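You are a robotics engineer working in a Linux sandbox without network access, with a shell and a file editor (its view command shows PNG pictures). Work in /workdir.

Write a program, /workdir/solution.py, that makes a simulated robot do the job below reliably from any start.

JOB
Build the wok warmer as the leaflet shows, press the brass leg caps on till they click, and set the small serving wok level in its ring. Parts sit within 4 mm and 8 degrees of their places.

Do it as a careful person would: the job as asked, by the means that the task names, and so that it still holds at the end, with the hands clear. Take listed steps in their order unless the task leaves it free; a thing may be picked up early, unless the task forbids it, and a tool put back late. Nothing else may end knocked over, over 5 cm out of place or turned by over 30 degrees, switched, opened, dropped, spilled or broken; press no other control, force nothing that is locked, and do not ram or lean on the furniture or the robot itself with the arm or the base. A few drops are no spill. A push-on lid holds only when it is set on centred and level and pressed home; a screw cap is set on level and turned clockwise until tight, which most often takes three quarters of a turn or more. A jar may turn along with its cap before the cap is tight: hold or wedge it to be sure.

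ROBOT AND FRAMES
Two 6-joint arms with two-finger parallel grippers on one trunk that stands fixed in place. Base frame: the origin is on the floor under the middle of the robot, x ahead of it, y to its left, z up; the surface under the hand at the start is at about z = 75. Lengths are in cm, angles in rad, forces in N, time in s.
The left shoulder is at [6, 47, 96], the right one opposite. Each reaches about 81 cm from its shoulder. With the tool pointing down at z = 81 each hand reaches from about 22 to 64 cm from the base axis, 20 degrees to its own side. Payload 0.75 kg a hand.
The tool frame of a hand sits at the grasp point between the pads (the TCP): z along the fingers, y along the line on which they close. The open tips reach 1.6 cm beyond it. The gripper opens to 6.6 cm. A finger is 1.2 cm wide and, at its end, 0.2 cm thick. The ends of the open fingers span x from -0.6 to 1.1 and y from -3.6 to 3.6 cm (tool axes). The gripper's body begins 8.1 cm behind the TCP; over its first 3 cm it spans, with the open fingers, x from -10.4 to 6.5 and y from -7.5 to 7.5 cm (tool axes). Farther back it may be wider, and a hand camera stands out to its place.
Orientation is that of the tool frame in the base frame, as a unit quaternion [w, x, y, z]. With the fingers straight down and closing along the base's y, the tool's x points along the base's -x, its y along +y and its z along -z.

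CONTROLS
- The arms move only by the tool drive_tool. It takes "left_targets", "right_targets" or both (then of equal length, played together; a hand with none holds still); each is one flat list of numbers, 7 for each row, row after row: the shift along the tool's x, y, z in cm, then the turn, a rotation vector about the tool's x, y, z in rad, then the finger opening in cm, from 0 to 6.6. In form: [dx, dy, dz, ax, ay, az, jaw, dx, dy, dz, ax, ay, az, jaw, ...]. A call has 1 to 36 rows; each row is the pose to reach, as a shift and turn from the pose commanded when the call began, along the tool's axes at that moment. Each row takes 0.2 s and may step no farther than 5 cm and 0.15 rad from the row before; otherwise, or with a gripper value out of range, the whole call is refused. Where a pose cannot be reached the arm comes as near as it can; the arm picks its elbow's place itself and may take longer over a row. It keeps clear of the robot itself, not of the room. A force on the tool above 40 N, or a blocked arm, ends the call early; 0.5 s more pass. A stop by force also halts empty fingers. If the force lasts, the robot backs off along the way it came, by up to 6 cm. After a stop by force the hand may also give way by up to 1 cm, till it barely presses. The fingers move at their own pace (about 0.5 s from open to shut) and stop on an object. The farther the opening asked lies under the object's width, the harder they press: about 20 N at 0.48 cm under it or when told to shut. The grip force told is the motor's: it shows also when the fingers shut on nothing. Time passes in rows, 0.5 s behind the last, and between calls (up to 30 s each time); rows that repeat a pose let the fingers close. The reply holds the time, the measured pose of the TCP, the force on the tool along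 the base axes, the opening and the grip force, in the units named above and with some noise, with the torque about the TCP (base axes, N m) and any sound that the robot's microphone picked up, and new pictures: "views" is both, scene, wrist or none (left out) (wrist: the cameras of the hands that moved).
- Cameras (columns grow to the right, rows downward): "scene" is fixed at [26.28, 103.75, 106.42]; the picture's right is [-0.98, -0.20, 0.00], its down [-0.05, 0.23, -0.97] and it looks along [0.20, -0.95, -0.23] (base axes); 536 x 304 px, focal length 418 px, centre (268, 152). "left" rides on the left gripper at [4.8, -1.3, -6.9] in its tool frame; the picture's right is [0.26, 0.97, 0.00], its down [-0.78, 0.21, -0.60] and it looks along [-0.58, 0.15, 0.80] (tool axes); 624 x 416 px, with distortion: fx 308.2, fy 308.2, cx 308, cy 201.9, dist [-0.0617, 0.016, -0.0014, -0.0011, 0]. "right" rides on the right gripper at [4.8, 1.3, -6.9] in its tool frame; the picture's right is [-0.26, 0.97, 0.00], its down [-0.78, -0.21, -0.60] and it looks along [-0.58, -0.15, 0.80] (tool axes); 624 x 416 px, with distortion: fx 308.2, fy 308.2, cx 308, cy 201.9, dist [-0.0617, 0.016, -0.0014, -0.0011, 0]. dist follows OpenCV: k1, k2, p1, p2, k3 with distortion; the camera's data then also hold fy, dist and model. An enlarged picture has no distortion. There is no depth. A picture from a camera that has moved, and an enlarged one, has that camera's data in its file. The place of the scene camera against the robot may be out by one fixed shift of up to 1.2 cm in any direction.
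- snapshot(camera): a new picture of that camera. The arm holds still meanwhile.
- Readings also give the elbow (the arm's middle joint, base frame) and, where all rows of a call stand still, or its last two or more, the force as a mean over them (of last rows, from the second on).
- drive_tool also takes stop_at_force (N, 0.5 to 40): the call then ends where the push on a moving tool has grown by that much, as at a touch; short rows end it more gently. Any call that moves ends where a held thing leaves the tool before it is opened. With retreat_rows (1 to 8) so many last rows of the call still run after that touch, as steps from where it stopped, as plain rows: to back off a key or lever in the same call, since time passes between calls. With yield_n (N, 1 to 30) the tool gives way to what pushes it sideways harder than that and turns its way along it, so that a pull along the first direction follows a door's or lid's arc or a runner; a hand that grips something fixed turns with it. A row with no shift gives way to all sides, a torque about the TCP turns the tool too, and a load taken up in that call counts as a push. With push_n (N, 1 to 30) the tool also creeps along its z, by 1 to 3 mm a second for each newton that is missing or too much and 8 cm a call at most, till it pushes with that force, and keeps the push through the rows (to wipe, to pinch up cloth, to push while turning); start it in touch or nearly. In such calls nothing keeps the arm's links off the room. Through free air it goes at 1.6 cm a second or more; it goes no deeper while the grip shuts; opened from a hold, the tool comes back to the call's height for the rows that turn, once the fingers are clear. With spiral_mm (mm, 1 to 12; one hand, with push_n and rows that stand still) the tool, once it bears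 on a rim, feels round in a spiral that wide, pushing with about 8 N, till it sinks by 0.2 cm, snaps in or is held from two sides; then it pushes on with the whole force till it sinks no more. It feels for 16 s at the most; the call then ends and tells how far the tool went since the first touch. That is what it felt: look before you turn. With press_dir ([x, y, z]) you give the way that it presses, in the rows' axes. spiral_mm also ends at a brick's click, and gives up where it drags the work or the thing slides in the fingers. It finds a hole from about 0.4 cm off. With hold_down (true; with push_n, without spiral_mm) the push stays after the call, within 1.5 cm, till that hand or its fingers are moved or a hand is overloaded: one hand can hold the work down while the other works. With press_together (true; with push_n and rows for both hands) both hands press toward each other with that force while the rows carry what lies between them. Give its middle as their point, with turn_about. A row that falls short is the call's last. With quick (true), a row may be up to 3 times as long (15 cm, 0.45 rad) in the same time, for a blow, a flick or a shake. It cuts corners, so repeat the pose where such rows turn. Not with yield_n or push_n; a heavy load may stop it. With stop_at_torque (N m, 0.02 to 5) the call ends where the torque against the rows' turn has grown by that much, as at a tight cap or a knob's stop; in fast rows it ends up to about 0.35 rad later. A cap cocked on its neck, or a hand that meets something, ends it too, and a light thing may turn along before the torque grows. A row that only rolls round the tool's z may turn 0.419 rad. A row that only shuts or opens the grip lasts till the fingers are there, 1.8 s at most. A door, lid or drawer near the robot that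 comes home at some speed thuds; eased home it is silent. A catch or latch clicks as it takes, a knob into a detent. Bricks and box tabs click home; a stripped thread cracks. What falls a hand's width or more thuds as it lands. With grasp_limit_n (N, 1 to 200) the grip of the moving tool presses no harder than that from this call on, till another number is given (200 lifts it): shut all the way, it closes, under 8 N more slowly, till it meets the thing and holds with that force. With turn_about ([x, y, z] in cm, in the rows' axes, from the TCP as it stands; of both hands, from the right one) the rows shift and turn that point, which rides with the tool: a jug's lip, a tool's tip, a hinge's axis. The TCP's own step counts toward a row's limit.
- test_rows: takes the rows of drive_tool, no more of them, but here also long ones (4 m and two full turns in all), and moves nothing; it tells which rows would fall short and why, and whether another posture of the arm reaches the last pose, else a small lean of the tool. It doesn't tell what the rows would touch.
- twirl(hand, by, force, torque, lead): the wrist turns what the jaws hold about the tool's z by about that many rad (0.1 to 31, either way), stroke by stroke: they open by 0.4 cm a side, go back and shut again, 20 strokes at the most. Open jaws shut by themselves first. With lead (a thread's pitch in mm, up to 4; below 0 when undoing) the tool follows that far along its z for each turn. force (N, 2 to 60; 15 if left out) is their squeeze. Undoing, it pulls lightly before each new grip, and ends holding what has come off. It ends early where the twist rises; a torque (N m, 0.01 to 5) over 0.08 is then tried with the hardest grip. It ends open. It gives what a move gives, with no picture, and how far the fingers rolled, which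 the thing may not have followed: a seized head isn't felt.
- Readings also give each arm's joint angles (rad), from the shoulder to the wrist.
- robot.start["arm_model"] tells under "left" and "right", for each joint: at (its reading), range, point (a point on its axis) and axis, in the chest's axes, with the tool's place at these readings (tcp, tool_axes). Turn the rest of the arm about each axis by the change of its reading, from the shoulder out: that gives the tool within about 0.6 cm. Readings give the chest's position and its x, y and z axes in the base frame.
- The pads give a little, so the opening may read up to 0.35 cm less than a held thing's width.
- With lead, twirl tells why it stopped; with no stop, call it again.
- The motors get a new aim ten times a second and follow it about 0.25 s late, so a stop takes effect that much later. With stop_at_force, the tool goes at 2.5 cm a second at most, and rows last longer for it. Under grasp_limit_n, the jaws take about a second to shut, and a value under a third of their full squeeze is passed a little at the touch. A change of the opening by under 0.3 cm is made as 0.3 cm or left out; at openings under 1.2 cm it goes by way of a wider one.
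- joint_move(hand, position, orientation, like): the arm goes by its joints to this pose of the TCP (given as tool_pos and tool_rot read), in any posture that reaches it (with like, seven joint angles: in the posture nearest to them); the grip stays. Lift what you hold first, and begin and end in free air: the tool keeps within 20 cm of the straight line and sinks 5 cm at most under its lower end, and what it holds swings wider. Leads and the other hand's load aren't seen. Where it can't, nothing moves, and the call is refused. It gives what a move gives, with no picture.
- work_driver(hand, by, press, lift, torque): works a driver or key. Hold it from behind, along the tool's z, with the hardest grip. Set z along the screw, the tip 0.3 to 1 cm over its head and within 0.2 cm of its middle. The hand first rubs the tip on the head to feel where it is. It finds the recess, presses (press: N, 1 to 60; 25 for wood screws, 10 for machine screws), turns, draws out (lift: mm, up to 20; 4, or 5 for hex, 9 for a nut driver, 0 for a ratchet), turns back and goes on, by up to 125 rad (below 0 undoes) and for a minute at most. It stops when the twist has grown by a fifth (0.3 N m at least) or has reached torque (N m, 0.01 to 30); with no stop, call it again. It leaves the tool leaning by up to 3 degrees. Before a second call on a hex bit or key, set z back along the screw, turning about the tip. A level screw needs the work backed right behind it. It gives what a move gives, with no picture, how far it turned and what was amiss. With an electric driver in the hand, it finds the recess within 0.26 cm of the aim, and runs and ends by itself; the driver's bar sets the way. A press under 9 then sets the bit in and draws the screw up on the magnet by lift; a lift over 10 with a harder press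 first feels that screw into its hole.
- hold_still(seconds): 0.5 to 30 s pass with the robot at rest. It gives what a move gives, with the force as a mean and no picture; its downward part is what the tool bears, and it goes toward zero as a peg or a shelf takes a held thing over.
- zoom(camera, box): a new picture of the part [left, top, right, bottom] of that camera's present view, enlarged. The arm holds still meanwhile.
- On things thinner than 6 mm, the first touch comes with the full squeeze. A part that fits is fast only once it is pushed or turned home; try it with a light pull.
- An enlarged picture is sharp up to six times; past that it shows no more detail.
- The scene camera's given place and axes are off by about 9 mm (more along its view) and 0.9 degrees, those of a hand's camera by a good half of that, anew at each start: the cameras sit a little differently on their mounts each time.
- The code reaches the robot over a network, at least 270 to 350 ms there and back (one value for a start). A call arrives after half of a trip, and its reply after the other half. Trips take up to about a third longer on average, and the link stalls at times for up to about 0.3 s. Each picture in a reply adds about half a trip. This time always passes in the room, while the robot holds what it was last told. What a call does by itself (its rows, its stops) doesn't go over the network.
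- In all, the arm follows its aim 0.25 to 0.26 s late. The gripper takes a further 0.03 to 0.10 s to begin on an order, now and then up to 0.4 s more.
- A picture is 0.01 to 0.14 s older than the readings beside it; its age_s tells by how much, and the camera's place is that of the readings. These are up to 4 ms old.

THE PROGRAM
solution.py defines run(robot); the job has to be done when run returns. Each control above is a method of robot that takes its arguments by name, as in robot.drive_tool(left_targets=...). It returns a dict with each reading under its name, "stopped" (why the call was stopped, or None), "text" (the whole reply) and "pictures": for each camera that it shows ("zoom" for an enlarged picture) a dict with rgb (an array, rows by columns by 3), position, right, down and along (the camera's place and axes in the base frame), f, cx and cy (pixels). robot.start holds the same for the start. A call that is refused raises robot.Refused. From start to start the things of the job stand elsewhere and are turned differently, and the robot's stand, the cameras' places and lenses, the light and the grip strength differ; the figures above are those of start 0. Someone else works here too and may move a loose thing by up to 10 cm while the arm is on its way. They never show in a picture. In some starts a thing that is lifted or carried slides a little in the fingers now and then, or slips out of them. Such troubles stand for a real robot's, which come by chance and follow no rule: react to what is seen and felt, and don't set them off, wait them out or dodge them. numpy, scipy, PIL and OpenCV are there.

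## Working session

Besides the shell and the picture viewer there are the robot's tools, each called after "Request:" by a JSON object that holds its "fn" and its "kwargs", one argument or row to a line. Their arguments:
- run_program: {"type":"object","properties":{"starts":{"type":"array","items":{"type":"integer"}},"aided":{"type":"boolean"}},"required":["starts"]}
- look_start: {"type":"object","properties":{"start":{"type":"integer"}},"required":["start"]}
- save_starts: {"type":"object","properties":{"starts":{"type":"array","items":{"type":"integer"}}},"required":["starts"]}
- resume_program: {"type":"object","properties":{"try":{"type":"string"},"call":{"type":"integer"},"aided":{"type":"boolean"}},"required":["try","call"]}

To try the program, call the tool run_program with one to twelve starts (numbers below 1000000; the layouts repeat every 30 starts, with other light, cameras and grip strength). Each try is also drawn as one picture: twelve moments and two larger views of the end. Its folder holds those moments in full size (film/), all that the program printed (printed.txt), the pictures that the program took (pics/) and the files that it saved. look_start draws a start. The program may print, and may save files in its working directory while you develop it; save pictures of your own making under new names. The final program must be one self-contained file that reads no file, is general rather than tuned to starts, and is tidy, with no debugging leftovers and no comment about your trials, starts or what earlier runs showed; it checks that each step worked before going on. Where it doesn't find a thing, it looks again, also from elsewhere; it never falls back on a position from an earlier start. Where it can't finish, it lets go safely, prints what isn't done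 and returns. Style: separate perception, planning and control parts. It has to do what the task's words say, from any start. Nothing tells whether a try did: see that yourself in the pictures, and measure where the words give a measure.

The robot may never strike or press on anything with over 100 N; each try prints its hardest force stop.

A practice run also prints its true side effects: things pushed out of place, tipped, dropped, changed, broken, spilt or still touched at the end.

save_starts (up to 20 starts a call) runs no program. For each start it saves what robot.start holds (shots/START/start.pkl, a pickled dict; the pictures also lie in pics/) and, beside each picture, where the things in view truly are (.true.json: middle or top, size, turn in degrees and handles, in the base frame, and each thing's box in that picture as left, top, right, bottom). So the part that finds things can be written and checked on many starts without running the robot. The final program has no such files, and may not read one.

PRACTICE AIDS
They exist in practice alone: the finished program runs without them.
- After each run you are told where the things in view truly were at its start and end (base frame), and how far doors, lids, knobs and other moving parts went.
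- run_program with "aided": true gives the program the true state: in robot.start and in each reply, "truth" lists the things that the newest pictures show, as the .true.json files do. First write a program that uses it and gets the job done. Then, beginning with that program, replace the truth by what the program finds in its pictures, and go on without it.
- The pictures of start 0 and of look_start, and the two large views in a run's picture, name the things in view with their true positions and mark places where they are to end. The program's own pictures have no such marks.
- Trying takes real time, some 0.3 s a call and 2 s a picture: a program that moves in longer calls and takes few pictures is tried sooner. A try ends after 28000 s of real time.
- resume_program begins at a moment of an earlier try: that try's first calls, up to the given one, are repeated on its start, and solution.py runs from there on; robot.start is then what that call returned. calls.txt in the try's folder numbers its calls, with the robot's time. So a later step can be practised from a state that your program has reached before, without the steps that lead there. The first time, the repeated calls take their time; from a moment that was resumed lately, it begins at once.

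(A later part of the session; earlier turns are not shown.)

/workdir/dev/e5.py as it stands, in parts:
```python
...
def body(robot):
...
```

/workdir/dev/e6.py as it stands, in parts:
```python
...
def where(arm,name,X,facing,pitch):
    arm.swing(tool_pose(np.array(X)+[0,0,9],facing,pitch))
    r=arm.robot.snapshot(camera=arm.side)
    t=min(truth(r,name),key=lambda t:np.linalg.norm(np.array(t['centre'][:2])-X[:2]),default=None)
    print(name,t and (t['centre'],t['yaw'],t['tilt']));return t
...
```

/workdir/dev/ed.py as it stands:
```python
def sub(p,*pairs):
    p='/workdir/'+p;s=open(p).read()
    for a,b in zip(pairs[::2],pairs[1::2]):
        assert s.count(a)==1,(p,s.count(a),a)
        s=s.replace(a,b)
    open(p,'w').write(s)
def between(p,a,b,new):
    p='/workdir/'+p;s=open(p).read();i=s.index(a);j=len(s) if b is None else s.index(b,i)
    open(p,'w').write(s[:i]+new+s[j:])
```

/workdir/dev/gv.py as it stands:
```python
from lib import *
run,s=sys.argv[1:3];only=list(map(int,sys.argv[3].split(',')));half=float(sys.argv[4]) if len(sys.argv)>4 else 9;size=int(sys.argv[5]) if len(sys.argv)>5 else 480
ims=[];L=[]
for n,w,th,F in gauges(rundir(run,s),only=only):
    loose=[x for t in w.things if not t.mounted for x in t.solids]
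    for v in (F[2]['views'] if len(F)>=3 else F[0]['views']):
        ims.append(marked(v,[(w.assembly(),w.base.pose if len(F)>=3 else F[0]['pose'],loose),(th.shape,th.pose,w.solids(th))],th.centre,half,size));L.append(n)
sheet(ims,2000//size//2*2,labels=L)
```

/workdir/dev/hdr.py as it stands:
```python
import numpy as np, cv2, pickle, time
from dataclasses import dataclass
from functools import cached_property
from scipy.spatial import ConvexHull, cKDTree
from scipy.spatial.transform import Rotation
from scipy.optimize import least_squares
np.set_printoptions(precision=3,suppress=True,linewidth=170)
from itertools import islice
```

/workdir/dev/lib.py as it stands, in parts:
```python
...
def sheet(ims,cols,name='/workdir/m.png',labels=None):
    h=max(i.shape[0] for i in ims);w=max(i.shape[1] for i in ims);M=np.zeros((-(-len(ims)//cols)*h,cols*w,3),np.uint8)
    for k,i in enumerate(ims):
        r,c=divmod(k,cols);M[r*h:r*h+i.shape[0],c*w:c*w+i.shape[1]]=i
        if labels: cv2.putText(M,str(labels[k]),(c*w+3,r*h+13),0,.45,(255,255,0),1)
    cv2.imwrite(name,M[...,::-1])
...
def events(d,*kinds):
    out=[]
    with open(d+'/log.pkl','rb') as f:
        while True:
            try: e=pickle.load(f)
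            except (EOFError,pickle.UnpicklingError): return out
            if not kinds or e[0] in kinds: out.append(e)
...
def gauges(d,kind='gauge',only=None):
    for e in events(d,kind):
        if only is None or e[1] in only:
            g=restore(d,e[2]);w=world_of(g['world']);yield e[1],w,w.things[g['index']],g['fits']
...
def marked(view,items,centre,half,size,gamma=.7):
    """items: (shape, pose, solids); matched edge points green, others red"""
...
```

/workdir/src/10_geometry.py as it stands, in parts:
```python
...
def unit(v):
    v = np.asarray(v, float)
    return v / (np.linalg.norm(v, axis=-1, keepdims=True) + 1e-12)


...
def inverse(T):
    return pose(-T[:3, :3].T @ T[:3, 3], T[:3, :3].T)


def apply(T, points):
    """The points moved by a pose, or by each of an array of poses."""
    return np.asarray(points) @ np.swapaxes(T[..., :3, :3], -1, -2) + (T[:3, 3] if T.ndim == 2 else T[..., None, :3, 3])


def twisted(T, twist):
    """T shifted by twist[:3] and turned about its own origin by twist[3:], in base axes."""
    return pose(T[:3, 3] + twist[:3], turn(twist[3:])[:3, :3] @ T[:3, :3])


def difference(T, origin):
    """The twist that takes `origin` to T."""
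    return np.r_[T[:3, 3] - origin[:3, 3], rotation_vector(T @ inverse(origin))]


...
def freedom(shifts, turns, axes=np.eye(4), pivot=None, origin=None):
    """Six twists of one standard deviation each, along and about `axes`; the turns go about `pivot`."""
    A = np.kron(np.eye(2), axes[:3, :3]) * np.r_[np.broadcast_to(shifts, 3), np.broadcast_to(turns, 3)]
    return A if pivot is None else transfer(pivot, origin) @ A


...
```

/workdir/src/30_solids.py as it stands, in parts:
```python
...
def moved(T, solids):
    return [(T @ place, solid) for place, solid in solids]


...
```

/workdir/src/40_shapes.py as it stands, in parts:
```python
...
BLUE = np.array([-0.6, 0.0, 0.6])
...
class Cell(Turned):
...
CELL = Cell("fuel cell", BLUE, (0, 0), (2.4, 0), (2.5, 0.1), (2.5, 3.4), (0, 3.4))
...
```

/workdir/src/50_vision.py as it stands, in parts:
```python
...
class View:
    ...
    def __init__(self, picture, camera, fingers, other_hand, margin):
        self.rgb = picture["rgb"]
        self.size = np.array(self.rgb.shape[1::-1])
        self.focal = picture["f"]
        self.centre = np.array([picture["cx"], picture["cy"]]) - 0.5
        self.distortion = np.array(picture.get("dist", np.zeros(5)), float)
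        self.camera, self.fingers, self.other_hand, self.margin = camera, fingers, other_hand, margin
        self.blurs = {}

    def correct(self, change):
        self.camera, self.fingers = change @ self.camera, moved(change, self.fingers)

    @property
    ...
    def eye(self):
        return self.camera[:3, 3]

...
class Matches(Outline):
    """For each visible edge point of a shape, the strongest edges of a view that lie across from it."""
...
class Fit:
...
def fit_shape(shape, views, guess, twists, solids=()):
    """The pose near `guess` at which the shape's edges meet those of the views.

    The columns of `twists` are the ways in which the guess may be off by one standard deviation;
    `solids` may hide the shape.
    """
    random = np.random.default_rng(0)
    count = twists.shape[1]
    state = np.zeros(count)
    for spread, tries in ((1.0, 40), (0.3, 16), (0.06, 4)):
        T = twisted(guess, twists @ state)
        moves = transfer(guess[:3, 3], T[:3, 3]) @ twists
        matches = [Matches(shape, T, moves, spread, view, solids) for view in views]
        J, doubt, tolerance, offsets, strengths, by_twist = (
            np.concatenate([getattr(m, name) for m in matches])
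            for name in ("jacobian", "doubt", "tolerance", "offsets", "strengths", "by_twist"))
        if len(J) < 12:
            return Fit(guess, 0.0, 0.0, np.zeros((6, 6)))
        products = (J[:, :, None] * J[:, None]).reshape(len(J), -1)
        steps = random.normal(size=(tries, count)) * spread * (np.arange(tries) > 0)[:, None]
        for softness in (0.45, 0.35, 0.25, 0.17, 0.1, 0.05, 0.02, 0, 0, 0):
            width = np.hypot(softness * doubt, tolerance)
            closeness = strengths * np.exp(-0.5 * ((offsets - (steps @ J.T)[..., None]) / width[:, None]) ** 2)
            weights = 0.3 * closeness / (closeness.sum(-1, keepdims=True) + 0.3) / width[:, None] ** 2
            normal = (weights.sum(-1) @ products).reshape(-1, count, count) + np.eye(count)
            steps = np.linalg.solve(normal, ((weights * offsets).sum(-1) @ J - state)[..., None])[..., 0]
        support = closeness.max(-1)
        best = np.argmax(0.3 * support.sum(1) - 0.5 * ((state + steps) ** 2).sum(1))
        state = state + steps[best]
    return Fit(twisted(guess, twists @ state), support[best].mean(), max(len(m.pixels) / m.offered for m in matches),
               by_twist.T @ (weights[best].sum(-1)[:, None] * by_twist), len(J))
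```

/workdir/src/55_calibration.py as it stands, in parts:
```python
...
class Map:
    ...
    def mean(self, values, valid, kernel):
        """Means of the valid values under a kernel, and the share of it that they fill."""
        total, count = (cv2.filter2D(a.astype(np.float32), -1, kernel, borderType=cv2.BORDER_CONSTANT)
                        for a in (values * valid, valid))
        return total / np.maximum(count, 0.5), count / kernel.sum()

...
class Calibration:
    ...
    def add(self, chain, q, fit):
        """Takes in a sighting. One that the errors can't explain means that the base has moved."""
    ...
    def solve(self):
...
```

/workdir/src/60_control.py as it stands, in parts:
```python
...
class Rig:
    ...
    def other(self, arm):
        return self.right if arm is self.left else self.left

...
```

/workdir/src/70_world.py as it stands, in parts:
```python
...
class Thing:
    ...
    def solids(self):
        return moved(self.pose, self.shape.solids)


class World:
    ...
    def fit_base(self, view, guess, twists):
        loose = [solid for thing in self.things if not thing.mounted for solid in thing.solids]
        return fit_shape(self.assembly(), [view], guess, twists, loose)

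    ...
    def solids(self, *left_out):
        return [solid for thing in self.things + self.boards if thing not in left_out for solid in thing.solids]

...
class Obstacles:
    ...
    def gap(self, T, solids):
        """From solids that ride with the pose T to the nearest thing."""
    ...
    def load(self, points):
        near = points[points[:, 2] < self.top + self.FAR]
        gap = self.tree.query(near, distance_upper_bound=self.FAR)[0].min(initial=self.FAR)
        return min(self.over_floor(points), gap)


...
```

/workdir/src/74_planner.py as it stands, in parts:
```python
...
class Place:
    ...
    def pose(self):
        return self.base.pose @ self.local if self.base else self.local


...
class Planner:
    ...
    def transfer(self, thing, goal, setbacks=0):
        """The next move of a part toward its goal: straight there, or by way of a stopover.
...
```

View /workdir/runs/019_start3/film.png

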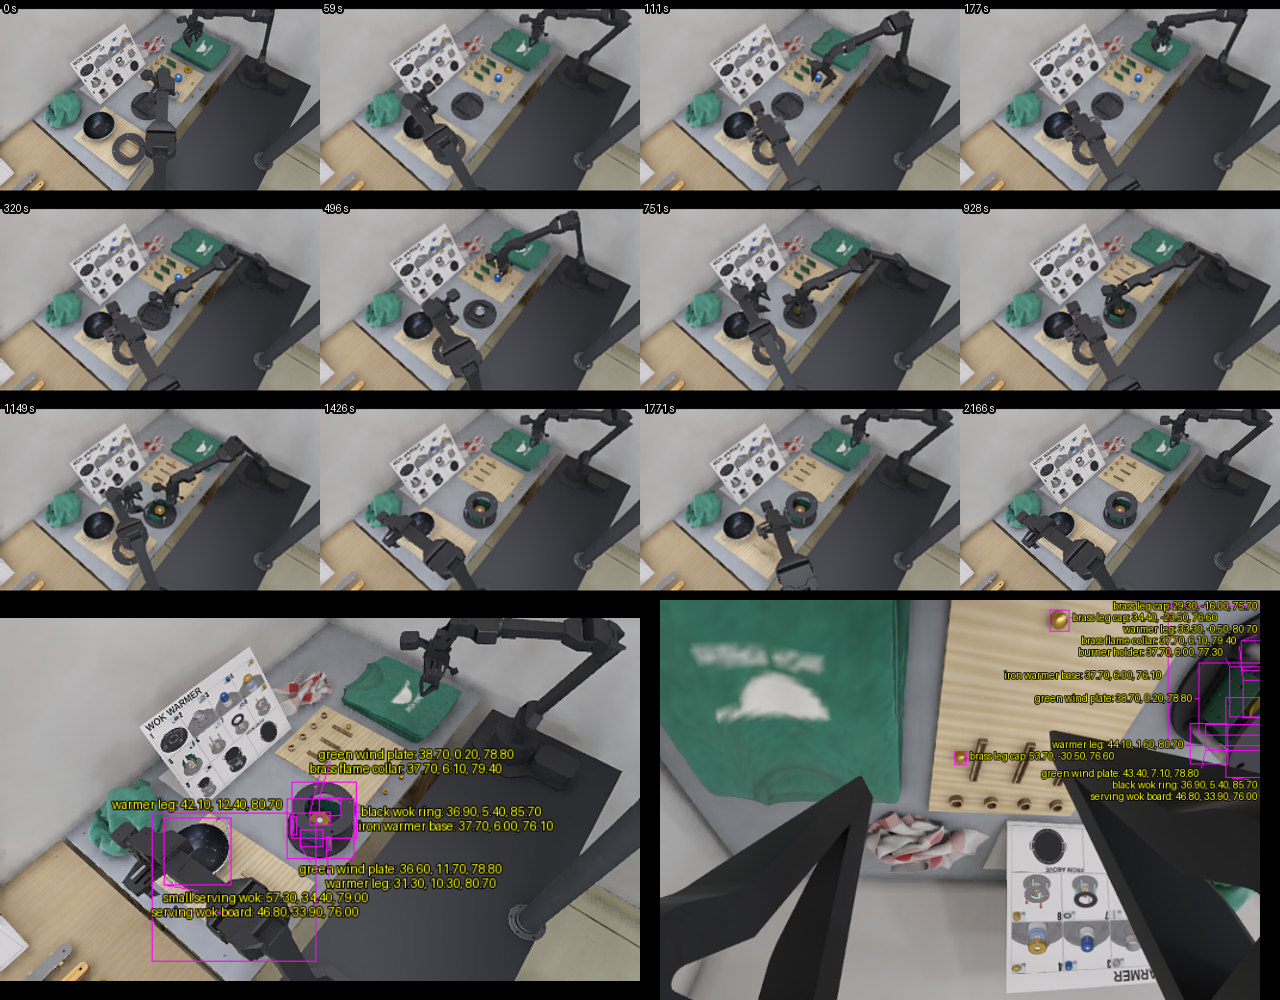

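```bash
cd /workdir/dev; python gv.py 19 3 665,671 11 640 && echo ok; python -c "
import json
t=json.load(open('/workdir/runs/019_start3/pics/'+sorted(__import__('os').listdir('/workdir/runs/019_start3/pics'))[5]));print(t)
"; ls /workdir/runs/019_start3 | head -30; ls /workdir/shots | head -40; cat /workdir/shots/3/pics/*scene*.true.json | head -c 3000
```

```text
ok
calls.txt
film
film.png
log.pkl
log.txt
pics
printed.txt
solution.py
state_1003.pkl
state_153.pkl
state_186.pkl
state_218.pkl
state_247.pkl
state_276.pkl
state_305.pkl
state_336.pkl
state_393.pkl
state_425.pkl
state_455.pkl
state_486.pkl
state_519.pkl
state_552.pkl
state_581.pkl
state_612.pkl
state_645.pkl
state_723.pkl
state_763.pkl
state_803.pkl
state_843.pkl
state_883.pkl
0
1
10
11
12
13
14
15
16
17
18
19
2
20
21
22
23
24
25
26
27
28
29
3
4
5
6
7
8
9
{"time_s": 0.0, "things": [{"name": "iron warmer base", "centre": [47.1, 6.2, 76.1], "size": [19.6, 19.6, 2.2], "yaw": -92.0, "tilt": 0, "foot_top_z": [75.0, 77.2], "box": [219, 139, 262, 186]}, {"name": "burner holder", "centre": [38.1, -8.9, 77.2], "size": [5.7, 5.7, 2.6], "yaw": -173.0, "tilt": 0, "foot_top_z": [75.9, 78.5], "box": [284, 136, 300, 153]}, {"name": "blue fuel cell", "centre": [43.7, -20.9, 77.6], "size": [5.0, 5.0, 3.4], "yaw": -89.0, "tilt": 0, "foot_top_z": [75.9, 79.3], "box": [292, 108, 306, 123]}, {"name": "brass flame collar", "centre": [43.0, -31.3, 76.5], "size": [5.8, 5.8, 1.2], "yaw": -31.0, "tilt": 0, "foot_top_z": [75.9, 77.1], "box": [308, 96, 323, 109]}, {"name": "green wind plate", "centre": [54.1, -13.7, 78.7], "size": [7.0, 0.3, 5.6], "yaw": 1.0, "tilt": 0, "foot_top_z": [75.9, 81.5], "box": [258, 104, 262, 114]}, {"name": "green wind plate", "centre": [54.2, -20.7, 78.7], "size": [7.0, 0.3, 5.6], "yaw": 1.0, "tilt": 0, "foot_top_z":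 [75.9, 81.5], "box": [269, 93, 283, 100]}, {"name": "green wind plate", "centre": [54.4, -27.7, 78.7], "size": [7.0, 0.3, 5.6], "yaw": 1.0, "tilt": 0, "foot_top_z": [75.9, 81.5], "box": [279, 82, 295, 98]}, {"name": "warmer leg", "centre": [63.1, -17.5, 80.6], "size": [1.4, 1.4, 9.4], "yaw": -89.0, "tilt": 0, "foot_top_z": [75.9, 85.3], "box": [251, 84, 255, 100]}, {"name": "warmer leg", "centre": [63.3, -23.5, 80.6], "size": [1.4, 1.4, 9.4], "yaw": -89.0, "tilt": 0, "foot_top_z": [75.9, 85.3], "box": [261, 74, 264, 91]}, {"name": "warmer leg", "centre": [63.4, -29.5, 80.6], "size": [1.4, 1.4, 9.4], "yaw": -89.0, "tilt": 0, "foot_top_z": [75.9, 85.3], "box": [270, 65, 273, 82]}, {"name": "black wok ring", "centre": [36.8, 33.5, 77.4], "size": [17.8, 17.8, 0.6], "yaw": -87.0, "tilt": 0, "foot_top_z": [77.1, 77.7], "box": [188, 208, 243, 262]}, {"name": "small serving wok", "centre": [57.3, 34.4, 79.0], "size": [22.6, 16.7, 6.3], "yaw": -87.0, "tilt": 0, "foot_top_z": [75.9, 82.1], "box": [137, 167, 193, 223]}, {"name": "brass leg cap", "centre": [53.7, -30.5, 76.6], "size": [1.6, 1.6, 1.4], "yaw": 4.0, "tilt": 0, "foot_top_z": [75.9, 77.2]}, {"name": "warmer parts board", "centre": [49.2, -20.8, 76.0], "size": [27.0, 35.0, 2.1], "yaw": -89.0, "tilt": 0, "foot_top_z": [75.0, 77.1], "box": [230, 74, 343, 159]}, {"name": "folded work t-shirt", "centre": [48.2, -52.9, 77.9], "size": [28.6, 37.2, 2.0], "yaw": -89.0, "tilt": 0, "foot_top_z": [77.0, 78.9], "box": [288, 36, 387, 101]}, {"name": "folded work t-shirt", "centre": [48.7, -52.3, 76.0], "size": [28.6, 37.2, 2.0], "yaw": -91.0, "tilt": 0, "foot_top_z": [75.0, 77.0], "box": [286, 59, 384, 105]}]}Traceback (most recent call last):
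  File "<string>", line 3, in <module>
    t=json.load(open('/workdir/runs/019_start3/pics/'+sorted(__import__('os').listdir('/workdir/runs/019_start3/pics'))[5]));print(t)
    return loads(fp.read(),
                 ~~~~~~~^^
  File "<frozen codecs>", line 325, in decode
UnicodeDecodeError: 'utf-8' codec can't decode byte 0x89 in position 0: invalid start byte
```

View /workdir/m.png

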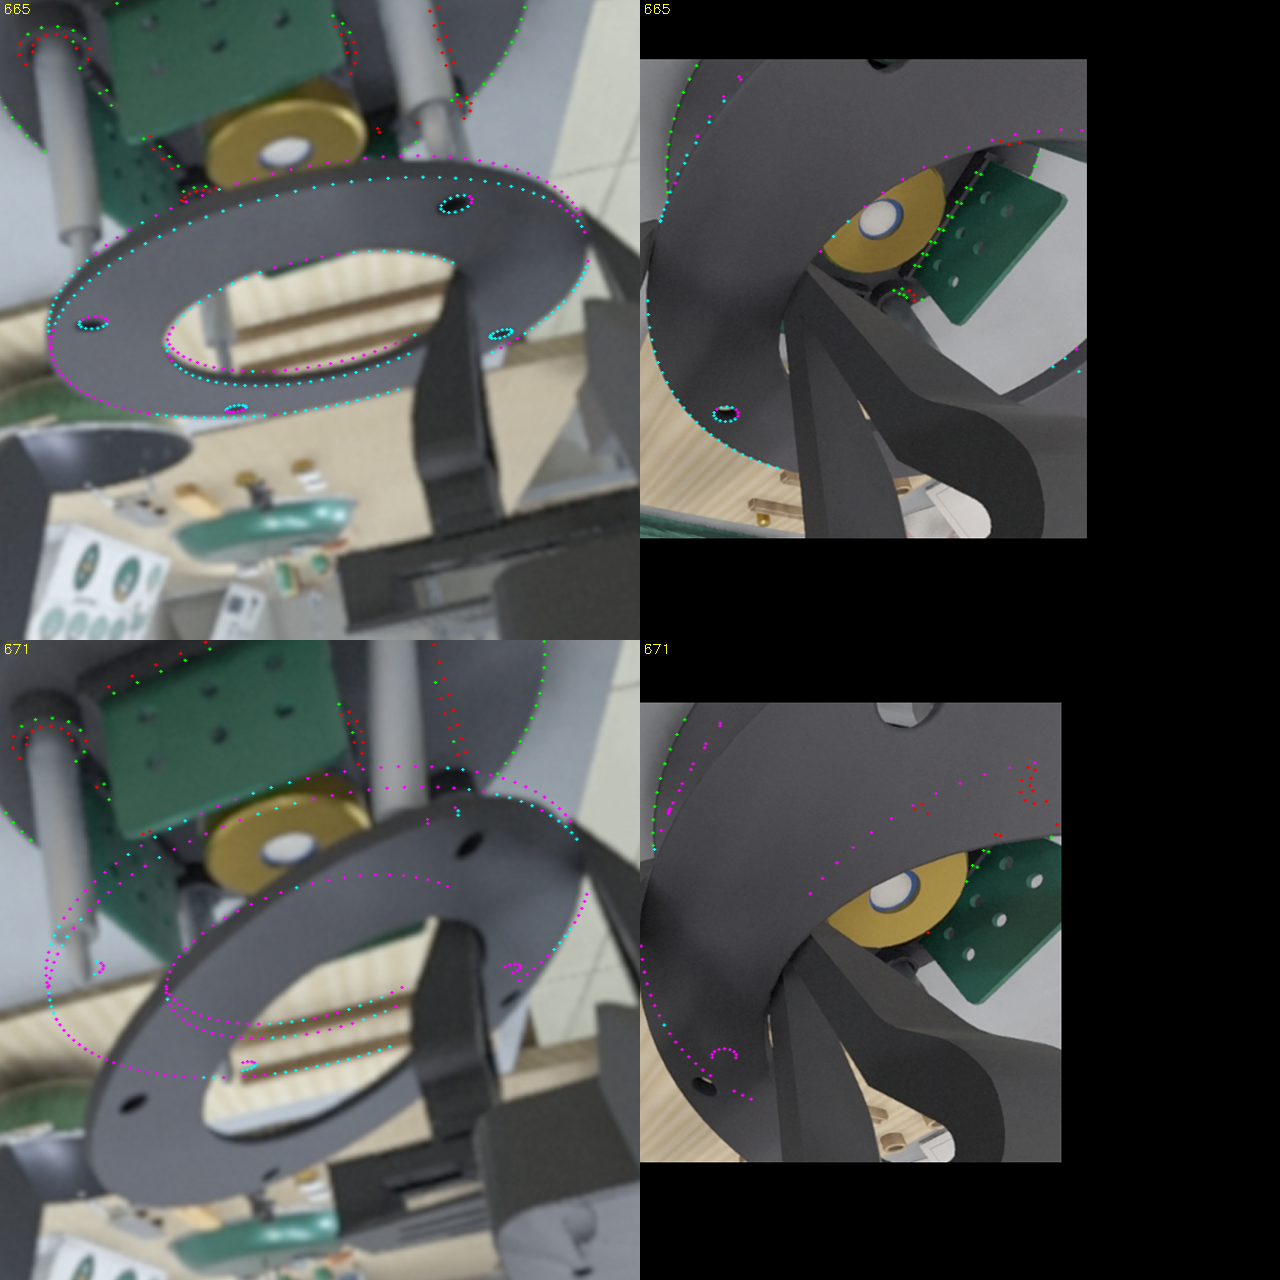

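```bash
cd /workdir/dev; cp -r ../src ../src_019; cat > /tmp/e.py <<'EOF'
from ed import *
sub('src/50_vision.py',
'''        self.blurs = {}

    def correct(self, change):
        self.camera, self.fingers = change @ self.camera, moved(change, self.fingers)
''','''        self.play = np.zeros((6, 0))  # twists about the eye by which all in this picture may be off
        self.blurs = {}

    def correct(self, change):
        self.camera, self.fingers = change @ self.camera, moved(change, self.fingers)

    def play_of(self, shape, T):
        """Twists by which a shape at T may seem off in this view alone; a wrong size shifts it along the line of sight."""
        deeper = (0.004 + 0.02 / shape.size) * (apply(T, shape.middle) - self.eye)
        return np.c_[transfer(self.eye, T[:3, 3]) @ self.play, np.r_[deeper, 0, 0, 0]]
''',
'''    count = twists.shape[1]
    state = np.zeros(count)
    for spread, tries in ((1.0, 40), (0.3, 16), (0.06, 4)):
        T = twisted(guess, twists @ state)
        moves = transfer(guess[:3, 3], T[:3, 3]) @ twists
        matches = [Matches(shape, T, moves, spread, view, solids) for view in views]
''','''    ways = [np.hstack([twists] + [other.play_of(shape, guess) * (other is view) for other in views if other.play.size])
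            for view in views]
    count = ways[0].shape[1]
    state = np.zeros(count)
    for spread, tries in ((1.0, 40), (0.3, 16), (0.06, 4)):
        poses = [twisted(guess, way @ state) for way in ways]
        matches = [Matches(shape, T, transfer(guess[:3, 3], T[:3, 3]) @ way, spread, view, solids)
                   for T, way, view in zip(poses, ways, views)]
''',
'''    return Fit(twisted(guess, twists @ state), support[best].mean(), max(len(m.pixels) / m.offered for m in matches),
               by_twist.T @ (weights[best].sum(-1)[:, None] * by_twist), len(J))''',
'''    return Fit(twisted(guess, twists @ state[:twists.shape[1]]), support[best].mean(), max(len(m.pixels) / m.offered for m in matches),
               by_twist.T @ (weights[best].sum(-1)[:, None] * by_twist), len(J))''')
EOF
cp /tmp/e.py ./_e.py && python _e.py
cat > pairs.py <<'EOF'
from lib import *
# collects gauge view pairs, anchored on the base, for shape tuning
def pairs(shape,runs,least=0.35):
    out=[]
    for d in sorted(sum([glob.glob('/workdir/runs/%03d_start*'%r) for r in runs],[])):
        name=[k for k,v in globals().items() if v is shape][0]
        only=[e[1] for e in events(d,'gauge') if e[2]['world']['things'][e[2]['index']][0]==name and len(e[2]['fits'])>=3]
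        for n,w,th,F in gauges(d,only=only):
            if max(f['support'] for f in F[-2:])<least: continue
            V=F[-1]['views'];I=[]
            for v in V:
                if v.meta['name']=='zoom': I.append(np.diag([400]*3+[1e5]*3));continue
                tw=freedom(.2,.008);f=w.fit_base(v,w.base.pose,tw)
                if f.support>.3: v.correct(w.base.pose@inverse(f.pose))
                C=np.linalg.inv(f.information*(f.support>.3)+np.linalg.inv(tw@tw.T))+np.diag([.02]*3+[.001]*3)**2
                A=transfer(w.base.pose[:3,3],th.pose[:3,3]);I.append(np.linalg.inv(A@C@A.T))
            out.append(dict(tag=(os.path.basename(d),n),views=V,info=I,pose=th.pose,solids=w.solids(th),world=w,thing=th))
    return out
EOF
cat > q6.py <<'EOF'
from pairs import *
np.set_printoptions(precision=3,suppress=True,linewidth=200)
name=sys.argv[1];S0=globals()[name];D=pairs(S0,eval(sys.argv[2]),.45)
D=D[::len(D)//40+1];print(len(D),'pairs')
P=np.array(eval(sys.argv[3]),float) if len(sys.argv)>3 else S0.body.starts.copy();P0=P.copy();K=len(P)
def make(P): return type(S0)(S0.name,S0.tint,*map(tuple,P))
for e in D: e['T']=[e['pose'].copy() for v in e['views']];e['X']=e['pose'].copy()
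for it in range(7):
    S=make(P);H=np.eye(2*K)/.06**2;g=-H@(P-P0).ravel();st=np.zeros((K,2,4));tot=np.zeros(2);keep=[]
    for k in range(K):
        if P[k,0]==0: H[2*k,2*k]=1e9
        if P0[k,1]==0: H[2*k+1,2*k+1]+=1/.02**2
    for e in D:
        nv=len(e['views']);n=6+6*nv;N=np.zeros((n+2*K,)*2);r=np.zeros(n+2*K);N[:6,:6]+=np.diag([5]*3+[100]*3)
        for j,v in enumerate(e['views']):
            if it==0: e['T'][j]=fit_shape(S,[v],e['T'][j],freedom(.15,.02,pivot=apply(e['X'],S.middle),origin=e['X'][:3,3]),e['solids']).pose
            T=e['T'][j];m=Matches(S,T,freedom(.04,.001),1,v,e['solids'])
            A=np.zeros((6,n+2*K));A[:,:6]=-np.eye(6);A[:,6+6*j:12+6*j]=np.eye(6);res=difference(T,e['X']);W=e['info'][j].copy()
            N+=A.T@W@A;r-=A.T@W@res
            if len(m.pixels)<10: continue
            L=apply(inverse(T),m.points);rz=np.c_[np.hypot(L[:,0],L[:,1]),L[:,2]];rad=unit(L*(1,1,0))@T[:3,:3].T
            b=S.body;t=np.clip(((rz[:,None]-b.starts)*b.steps).sum(-1)/(b.steps**2).sum(-1),0,1);dist=np.linalg.norm(rz[:,None]-b.starts-t[...,None]*b.steps,axis=-1)
            seg=dist.argmin(1);i=np.arange(len(L));t=t[i,seg];on=(dist[i,seg]<1e-3)&(np.abs((m.along*0).sum(1))<1)
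            extra=np.arange(len(L))*0>0
            if name=='CELL': extra=rz[:,0]<1.2
            if name=='RING': extra=(rz[:,0]>6)&(rz[:,0]<8.5)
            Js=np.zeros((len(L),K,2));gr,gz=(m.gradient*rad).sum(1)*~extra,m.gradient@T[:3,2]
            for kk,wt in((seg,1-t),((seg+1)%K,t)): Js[i,kk,0]+=gr*wt*on;Js[i,kk,1]+=gz*wt*on
            wd=m.tolerance*(2 if it<2 else 1.3);c=m.strengths*np.exp(-.5*(m.offsets/wd[:,None])**2);w=.3*c/(c.sum(1,keepdims=True)+.3)/wd[:,None]**2
            J=np.zeros((len(L),n+2*K));J[:,6+6*j:12+6*j]=m.by_twist;J[:,n:]=Js.reshape(len(L),-1)
            N+=J.T@(w.sum(1)[:,None]*J);r+=J.T@(w*m.offsets).sum(1)
            s=(m.strengths*np.exp(-.5*(m.offsets/m.tolerance[:,None])**2)).max(1);tot+=s.sum(),len(s)
            kk=np.where(t>.999,(seg+1)%K,seg);kind=np.where((t>.001)&(t<.999),2,m.tints.any(1)*1);kind=np.where(extra,3,kind)
            np.add.at(st[:,0],(kk,kind),s);np.add.at(st[:,1],(kk,kind),1)
        Ai=np.linalg.inv(N[:n,:n]);H+=N[n:,n:]-N[n:,:n]@Ai@N[:n,n:];g+=r[n:]-N[n:,:n]@Ai@r[:n];keep.append((e,Ai,N[:n,n:],r[:n]))
    step=np.linalg.solve(H,g)*(it>0);P+=step.reshape(K,2)*1.3
    ds=[]
    for e,Ai,B,r in keep:
        x=Ai@(r-B@step*1.3);e['X']=twisted(e['X'],x[:6])
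        for j in range(len(e['T'])): e['T'][j]=twisted(e['T'][j],x[6+6*j:12+6*j])
    print(it,'support %.3f'%(tot[0]/tot[1]))
for k in range(K): print(P0[k],'->',P[k],' crease/contour/side/extra',' '.join('%.2f(%d)'%(a/max(b,1),b) for a,b in zip(st[k,0],st[k,1])))
print([tuple(map(float,p)) for p in P.round(3)])
pickle.dump([(e['tag'],e['T']) for e in D],open('/tmp/q6.pkl','wb'))
ims=[marked(v,[(S,T,e['solids'])],apply(T,S.middle),S.size*1.15,480) for e in D[1::len(D)//4+1][:4] for v,T in list(zip(e['views'],e['T']))[-2:]]
sheet(ims,4)
EOF
time python q6.py CELL "(17,18,19)"
```

```text
36 pairs
0 support 0.651
1 support 0.537
2 support 0.580
3 support 0.604
4 support 0.605
5 support 0.609
6 support 0.609
[0. 0.] -> [-0. -0.]  crease/contour/side/extra 0.00(0) 0.00(0) 0.00(0) 0.00(0)
[2.4 0. ] -> [2.367 0.036]  crease/contour/side/extra 0.00(0) 0.85(222) 0.91(30) 0.00(0)
[2.5 0.1] -> [2.482 0.146]  crease/contour/side/extra 0.72(233) 0.69(961) 0.48(1447) 0.00(0)
[2.5 3.4] -> [2.456 3.371]  crease/contour/side/extra 0.52(1917) 0.72(2282) 0.00(0) 0.56(1152)
[0.  3.4] -> [-0.   3.4]  crease/contour/side/extra 0.00(0) 0.00(0) 0.00(0) 0.00(0)
[(-0.0, -0.0), (2.367, 0.036), (2.482, 0.146), (2.456, 3.371), (-0.0, 3.4)]
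real	0m15.070s
user	0m14.156s
sys	0m0.587s
```

View /workdir/m.png

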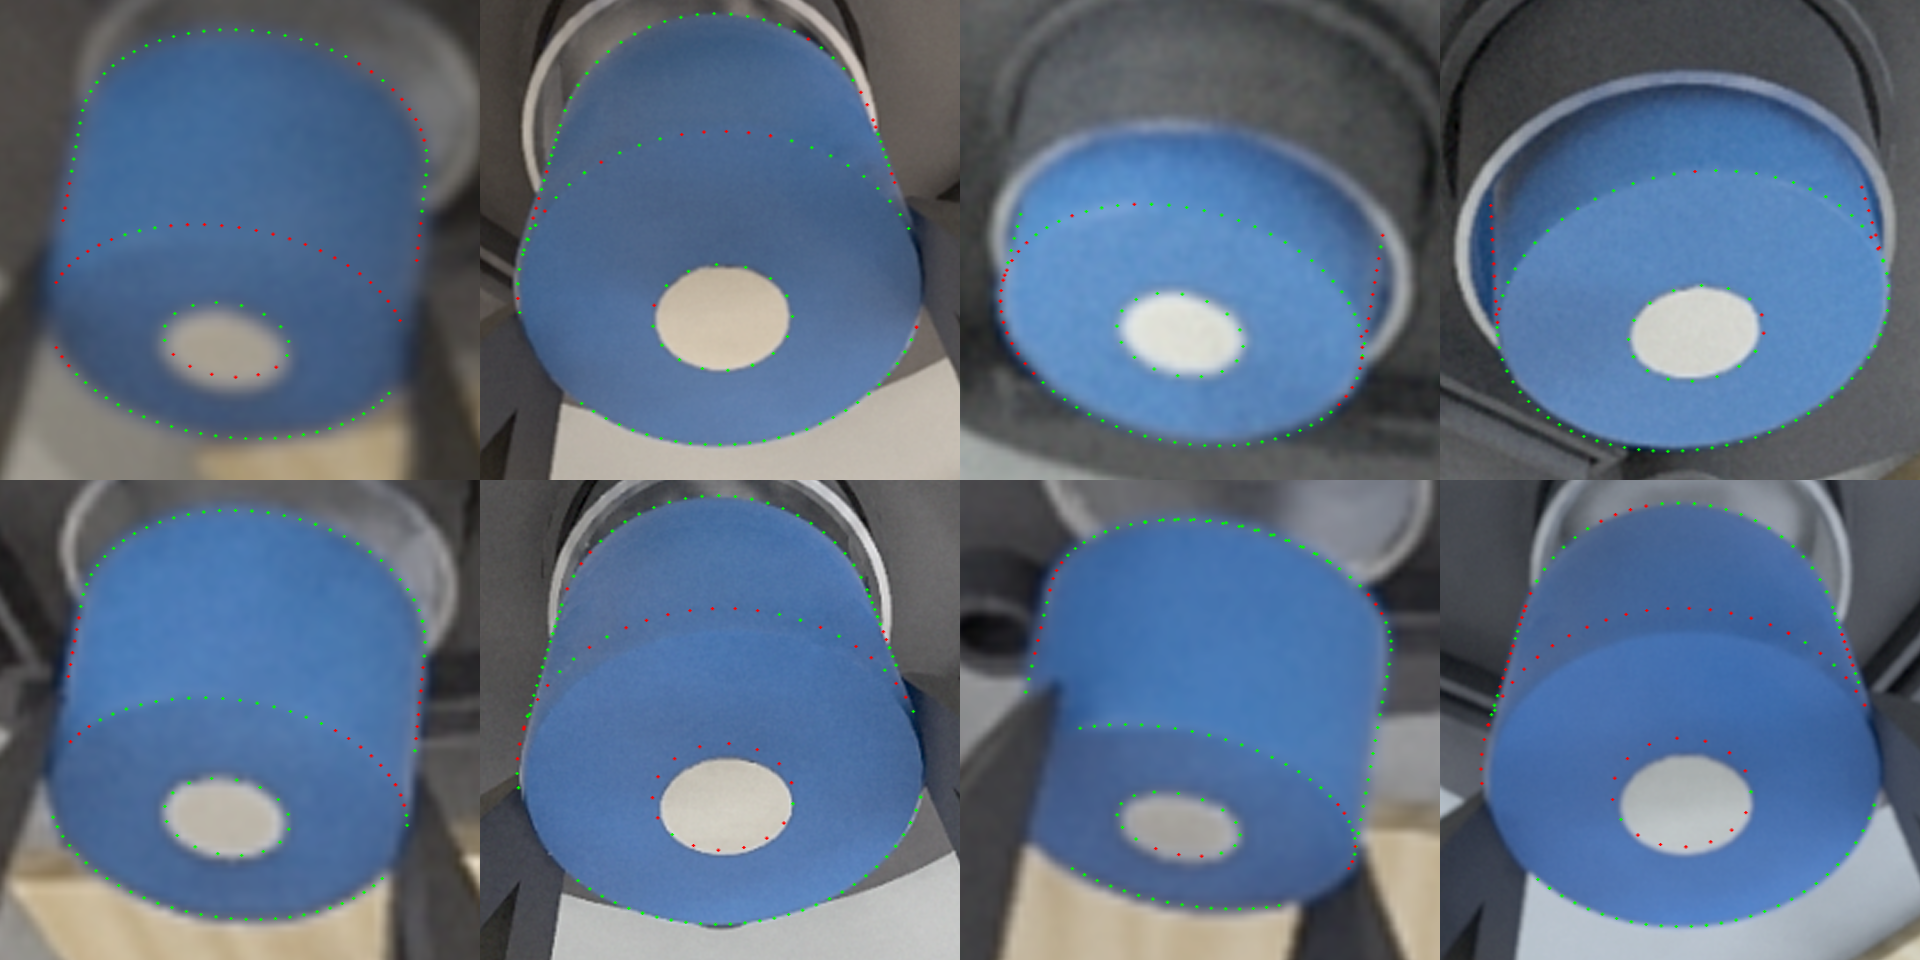

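```bash
cd /workdir/dev; cat > q7.py <<'EOF'
from pairs import *
np.set_printoptions(precision=3,suppress=True,linewidth=200)
def single(S,D,keep=False):
    sup=[];gap=[]
    for e in D:
        c=[]
        for j,v in enumerate(e['views']):
            if v.meta['name']=='zoom' and len(e['views'])>2: pass
            T=e.setdefault('T',{}).get(j,e['pose'])
            f=fit_shape(S,[v],T,freedom(.2,.04,pivot=apply(T,S.middle),origin=T[:3,3]),e['solids'])
            if keep: e['T'][j]=f.pose
            sup.append(f.support);c.append(apply(f.pose,S.middle))
        R=np.array([unit(x-v.eye)*np.linalg.norm(x-v.eye) for x,v in zip(c,e['views'])])[-2:]
        gap.append(np.linalg.lstsq(np.c_[R[0],-R[1]],c[-1]-c[-2],rcond=None)[0])
    return np.mean(sup),np.median(gap,0)*100,np.percentile(gap,[20,80],axis=0).T*100
def tune(make,p,steps,D,rounds=2):
    p=dict(p);single(make(**p),D,True);best,gap,_=single(make(**p),D,True);print('start %.3f'%best,gap)
    for r in range(rounds):
        for k,s in steps.items():
            s=s/(1+r*.6);v=[single(make(**{**p,k:p[k]+d*s}),D)[0] for d in(-1,1)];a=(v[0]+v[1])/2-best;b=(v[1]-v[0])/2
            x=np.clip(-b/(2*a),-1.5,1.5) if a<0 else np.sign(b)*1.0
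            q={**p,k:round(float(p[k]+x*s),3)};new=single(make(**q),D)[0]
            if new>best-.002: p=q;best=single(make(**p),D,True)[0]
            print('  ',k,np.round([v[0],v[1]],3),'->',p[k],'%.3f'%best,flush=True)
    print(p,single(make(**p),D,True));return p
def show(S,D,size=400,n=5):
    sheet([marked(v,[(S,e['T'][j],e['solids'])],apply(e['T'][j],S.middle),S.size*1.15,size) for k in(-2,-1) for e in D[1::len(D)//n+1][:n] for j,v in [list(enumerate(e['views']))[k]]],len(D[1::len(D)//n+1][:n]))
if __name__=='__main__':
    D=pairs(CELL,(17,18,19),.45)[::2]
    def make(r,top,bev,bz,dot):
        s=Cell('c',BLUE,(0,0),(r-bev,0),(r,bz),(top,3.4),(0,3.4));s.DOT=dot;return s
    p=tune(make,dict(r=2.45,top=2.45,bev=.1,bz=.1,dot=.84),dict(r=.03,top=.03,dot=.02,bev=.05,bz=.05),D);show(make(**p),D)
EOF
time python q7.py
```

```text
start 0.685 [-0.146 -0.939]
   r [0.681 0.687] -> 2.488 0.688
   top [0.682 0.687] -> 2.461 0.688
   dot [0.671 0.684] -> 0.847 0.691
   bev [0.689 0.686] -> 0.092 0.691
   bz [0.684 0.689] -> 0.115 0.692
   r [0.69 0.69] -> 2.488 0.693
   top [0.693 0.691] -> 2.461 0.693
   dot [0.689 0.687] -> 0.846 0.692
   bev [0.694 0.693] -> 0.061 0.693
   bz [0.689 0.695] -> 0.158 0.694
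{'r': 2.488, 'top': 2.461, 'bev': 0.061, 'bz': 0.158, 'dot': 0.846} (np.float64(0.6942326201635196), array([-0.656, -1.622]), array([[-2.296,  0.42 ],
       [-2.935, -1.157]]))
real	1m0.160s
user	0m59.491s
sys	0m0.260s
```

View /workdir/m.png

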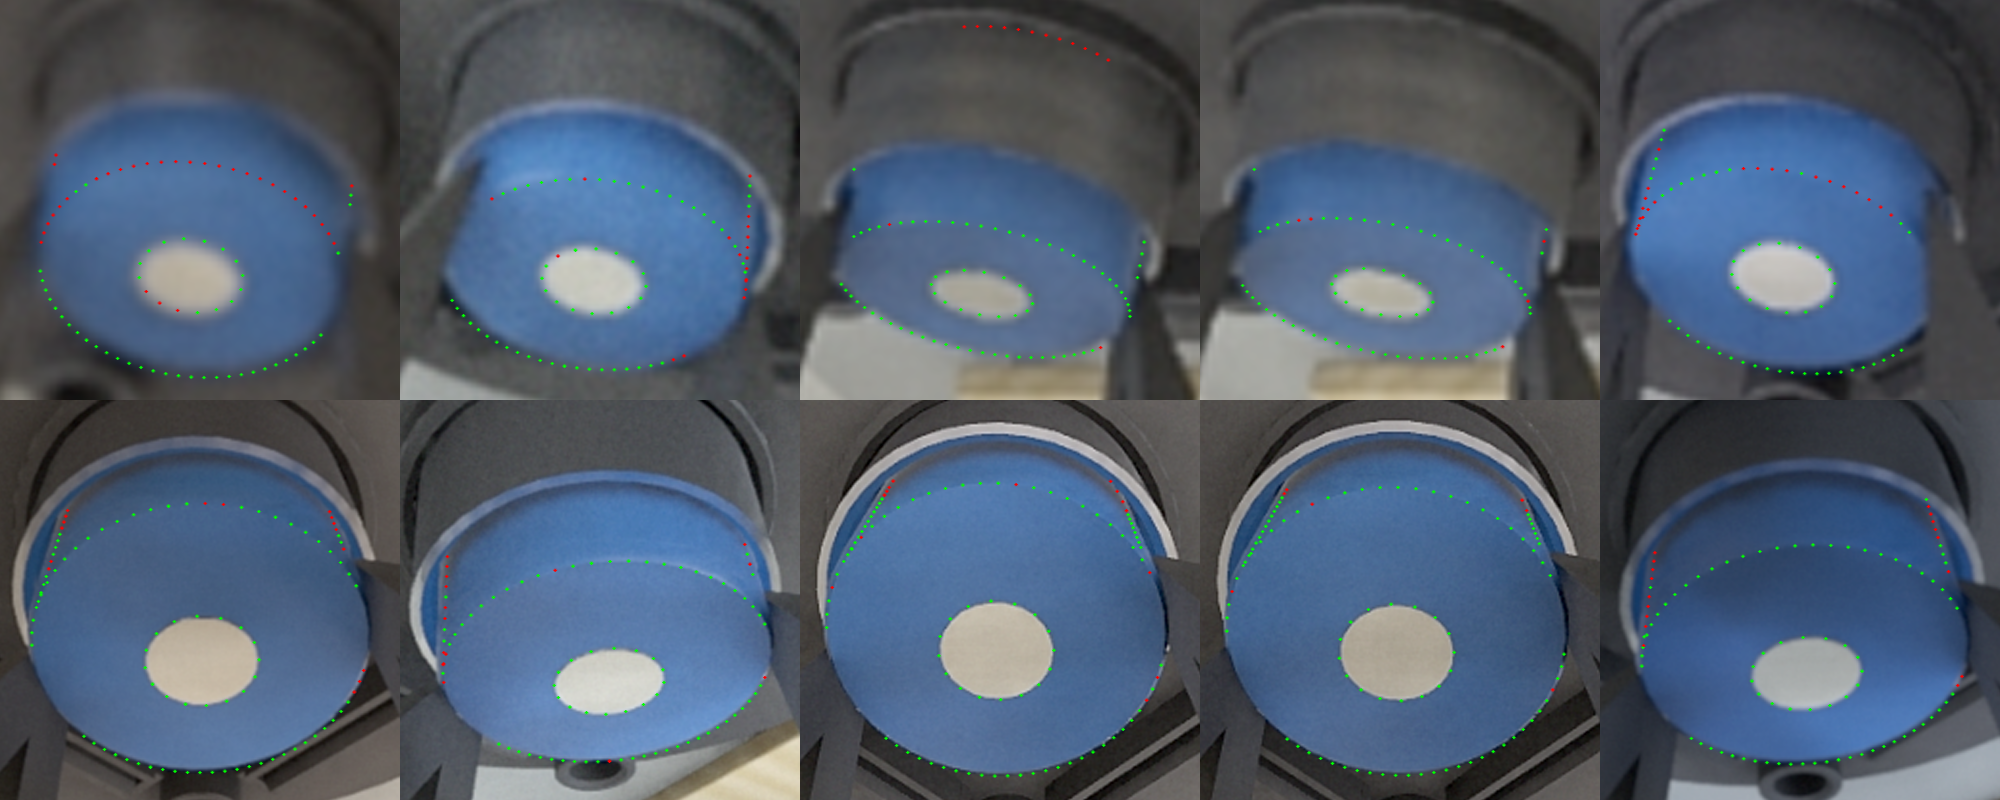

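```bash
cd /workdir/dev; cat > _t.py <<'EOF'
from q7 import *
np.set_printoptions(precision=2,suppress=True,linewidth=200)
D=pairs(CELL,(17,18,19),.45)
S=Cell('c',BLUE,(0,0),(2.42,0),(2.488,.15),(2.46,3.4),(0,3.4));S.DOT=.846
single(S,D,True);single(S,D,True)
for e in D:
    B=inverse(pose(e['world'].base.pose[:3,3]));out=[]
    for j,v in enumerate(e['views']):
        T=B@e['T'][j];out+=[apply(T,(0,0,3.4))-(0,0,4.7),np.degrees(T[:2,2]),unit(apply(B,v.eye)-apply(T,S.middle)).round(1)]
    print(e['tag'],*out)
EOF
python _t.py | sed 's/  */ /g'
```

```text
('017_start1', 177) [-0.91 -0.41 4.34] [-0.43 -4.36] [0.4 0.7 0.6] [-0.62 0.01 4.46] [1.03 0. ] [-0.4 -0.4 0.8]
('017_start1', 181) [-0.47 -0.3 2.9 ] [-1.9 -4.62] [0.4 0.7 0.6] [-0.2 0.06 3. ] [ 0.36 -0.65] [-0.4 -0.4 0.8]
('017_start1', 188) [-0.05 -0.02 0.27] [1.87 2.33] [0.3 0.7 0.7] [-0. -0.01 0. ] [-1.4 -2.58] [-0.4 -0.5 0.8]
('017_start1', 193) [0.06 0.16 0.45] [2.12 2.36] [0.3 0.7 0.7] [-0.01 -0.05 -0.04] [-0.8 -0.3] [-0.3 -0.4 0.9]
('017_start1', 208) [-0.17 0.08 5.4 ] [-1.11 -3.27] [ 0.5 -0.8 0.3] [ 0.2 -0.48 5.41] [-1.74 -2.86] [-0.4 0.4 0.8]
('017_start1', 212) [-0.35 0.6 3.26] [-0.6 1.83] [ 0.5 -0.8 0.3] [-0.05 0.05 3.33] [-0.4 0.83] [-0.4 0.4 0.8]
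('017_start1', 220) [-0.07 -0.14 0.08] [1.14 0.17] [ 0.5 -0.7 0.4] [ 0.06 -0.19 -0.05] [-0.91 0.34] [-0.4 0.4 0.8]
('017_start1', 225) [-0.03 -0.12 0.12] [0.49 0.02] [ 0.5 -0.7 0.4] [-0.1 -0.01 0.22] [-2.05 -2.57] [-0.3 0.4 0.9]
('017_start11', 231) [-0.38 -0.53 4.47] [ 0.85 -1.88] [0.2 0.8 0.5] [-0.24 -0.19 4.61] [ 0.01 -0.84] [-0.6 -0.5 0.6]
('017_start11', 235) [-0.18 -0.24 2.9 ] [ 0.93 -2.95] [0.2 0.8 0.6] [-0.04 0.22 3.11] [ 1.39 -0.59] [-0.6 -0.5 0.7]
('017_start11', 243) [-0.08 -0.01 0.11] [ 4.4 -0.89] [0.2 0.7 0.6] [ 0.04 0.12 -0.08] [-0.03 -0.62] [-0.6 -0.5 0.7]
('017_start11', 248) [-0.05 0.34 0.36] [-0.05 1.45] [0.2 0.7 0.6] [-0.06 0.07 0.05] [-1.29 0.61] [-0.5 -0.5 0.7]
('017_start21', 158) [-0.12 -0.13 4.66] [-0.52 -3.88] [0.3 0.8 0.5] [-0.13 0.06 4.7 ] [-2.53 -2.38] [-0.4 -0.4 0.8]
('017_start21', 162) [ 0.12 -0.29 2.82] [2.31 0.28] [0.3 0.7 0.6] [0.24 0.03 3.02] [3.73 4.27] [-0.3 -0.4 0.9]
('017_start21', 170) [ 0.03 -0.13 0.24] [3.81 0.33] [0.3 0.7 0.6] [ 0.13 -0.02 0.02] [1.23 0.5 ] [-0.4 -0.4 0.8]
('017_start21', 175) [0.1 0.19 0.38] [1.57 0.61] [0.3 0.7 0.6] [ 0.08 -0.03 -0.09] [-0.74 -1.55] [-0.3 -0.3 0.9]
('017_start28', 159) [-0.68 -0.52 4.71] [0.5 0.61] [0.5 0.8 0.3] [-0.24 0.07 4.8 ] [2.32 1.42] [-0.4 -0.2 0.9]
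('017_start28', 163) [-0.4 -0.04 3.11] [ 0.94 -0.52] [0.4 0.8 0.4] [-0.11 0.24 3.14] [2.11 1.41] [-0.4 -0.3 0.9]
('017_start28', 170) [0.06 0.02 0.1 ] [ 0.03 -0.38] [0.4 0.8 0.5] [ 0.13 0. -0.08] [ 0.05 -1.15] [-0.4 -0.3 0.9]
('017_start28', 175) [-0.15 0. 0.07] [ 0.15 -0.14] [0.4 0.8 0.5] [-0.32 -0.24 0.24] [-7.13 -3.28] [-0.3 -0.2 0.9]
('019_start21', 172) [-0.32 -0.25 4.72] [-0.09 -2.19] [0.3 0.8 0.6] [-0.27 -0.12 4.79] [-2.83 -1.27] [-0.4 -0.4 0.8]
('019_start21', 176) [-0.07 -0.19 3.01] [2.59 1.4 ] [0.3 0.7 0.6] [0.16 0.14 3.18] [4.02 5.44] [-0.4 -0.4 0.9]
('019_start21', 184) [-0.08 0.05 0.26] [5.48 2.3 ] [0.3 0.7 0.6] [-0.01 0.13 0.07] [0.95 2.15] [-0.4 -0.4 0.8]
('019_start21', 189) [0.01 0.25 0.33] [2.03 1.39] [0.3 0.7 0.6] [ 0.01 0.1 -0.07] [-0.21 -1.1 ] [-0.3 -0.3 0.9]
('019_start28', 172) [-0.68 -0.45 4.74] [-0. 1.01] [0.4 0.8 0.3] [-0.18 0.12 4.83] [1.98 1.5 ] [-0.4 -0.3 0.9]
('019_start28', 176) [-0.38 -0.18 3. ] [0.61 0.43] [0.4 0.8 0.4] [-0.06 0.11 3.07] [2.13 1.74] [-0.4 -0.3 0.9]
('019_start28', 183) [-0.04 -0.02 0.1 ] [0.12 0.99] [0.4 0.8 0.5] [ 0.1 0.01 -0.03] [0.7 0.14] [-0.4 -0.3 0.9]
('019_start28', 188) [0.01 0.22 0.17] [-0.09 -0.46] [0.4 0.8 0.5] [ 0.04 0.02 -0.09] [-1.02 -0.8 ] [-0.3 -0.2 0.9]
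('019_start3', 204) [-0.18 -0.47 4.28] [-1.19 -2.11] [0.1 0.8 0.6] [-0.05 -0.22 4.27] [-0.53 1.38] [-0.5 -0.4 0.8]
('019_start3', 233) [-0.5 -0.51 4.79] [-0.94 -3.08] [0.1 0.8 0.6] [-0.38 -0.28 4.75] [-0.72 0.88] [-0.5 -0.4 0.8]
('019_start3', 263) [-0.15 -0.18 4.74] [ 0.42 -3.32] [0.1 0.8 0.6] [-0.04 0.11 4.72] [-0.7 0.26] [-0.5 -0.4 0.8]
('019_start3', 292) [-0.07 -0.59 4.6 ] [-2.58 -3.4 ] [0.1 0.8 0.6] [ 0.04 -0.23 4.65] [-1.11 0.24] [-0.5 -0.4 0.8]
('019_start3', 319) [-0.31 -0.47 4.73] [-1.84 -1.81] [0.6 0.6 0.5] [-0.02 -0.11 4.86] [-0.8 0.63] [-0.4 -0.6 0.7]
('019_start3', 323) [-0.34 0.02 2.98] [ 0.22 -0.1 ] [0.5 0.6 0.6] [-0.12 0.25 3.02] [2.85 2.24] [-0.3 -0.6 0.7]
('019_start3', 331) [ 0.12 -0.07 0.08] [-1.14 2.25] [0.5 0.6 0.7] [ 0.22 0.14 -0.05] [ 0.24 -1.08] [-0.3 -0.6 0.7]
('019_start3', 336) [0.27 0.29 0.36] [-0.18 0.82] [0.5 0.6 0.7] [0.13 0.19 0.03] [-1.74 -0.67] [-0.3 -0.5 0.8]
```

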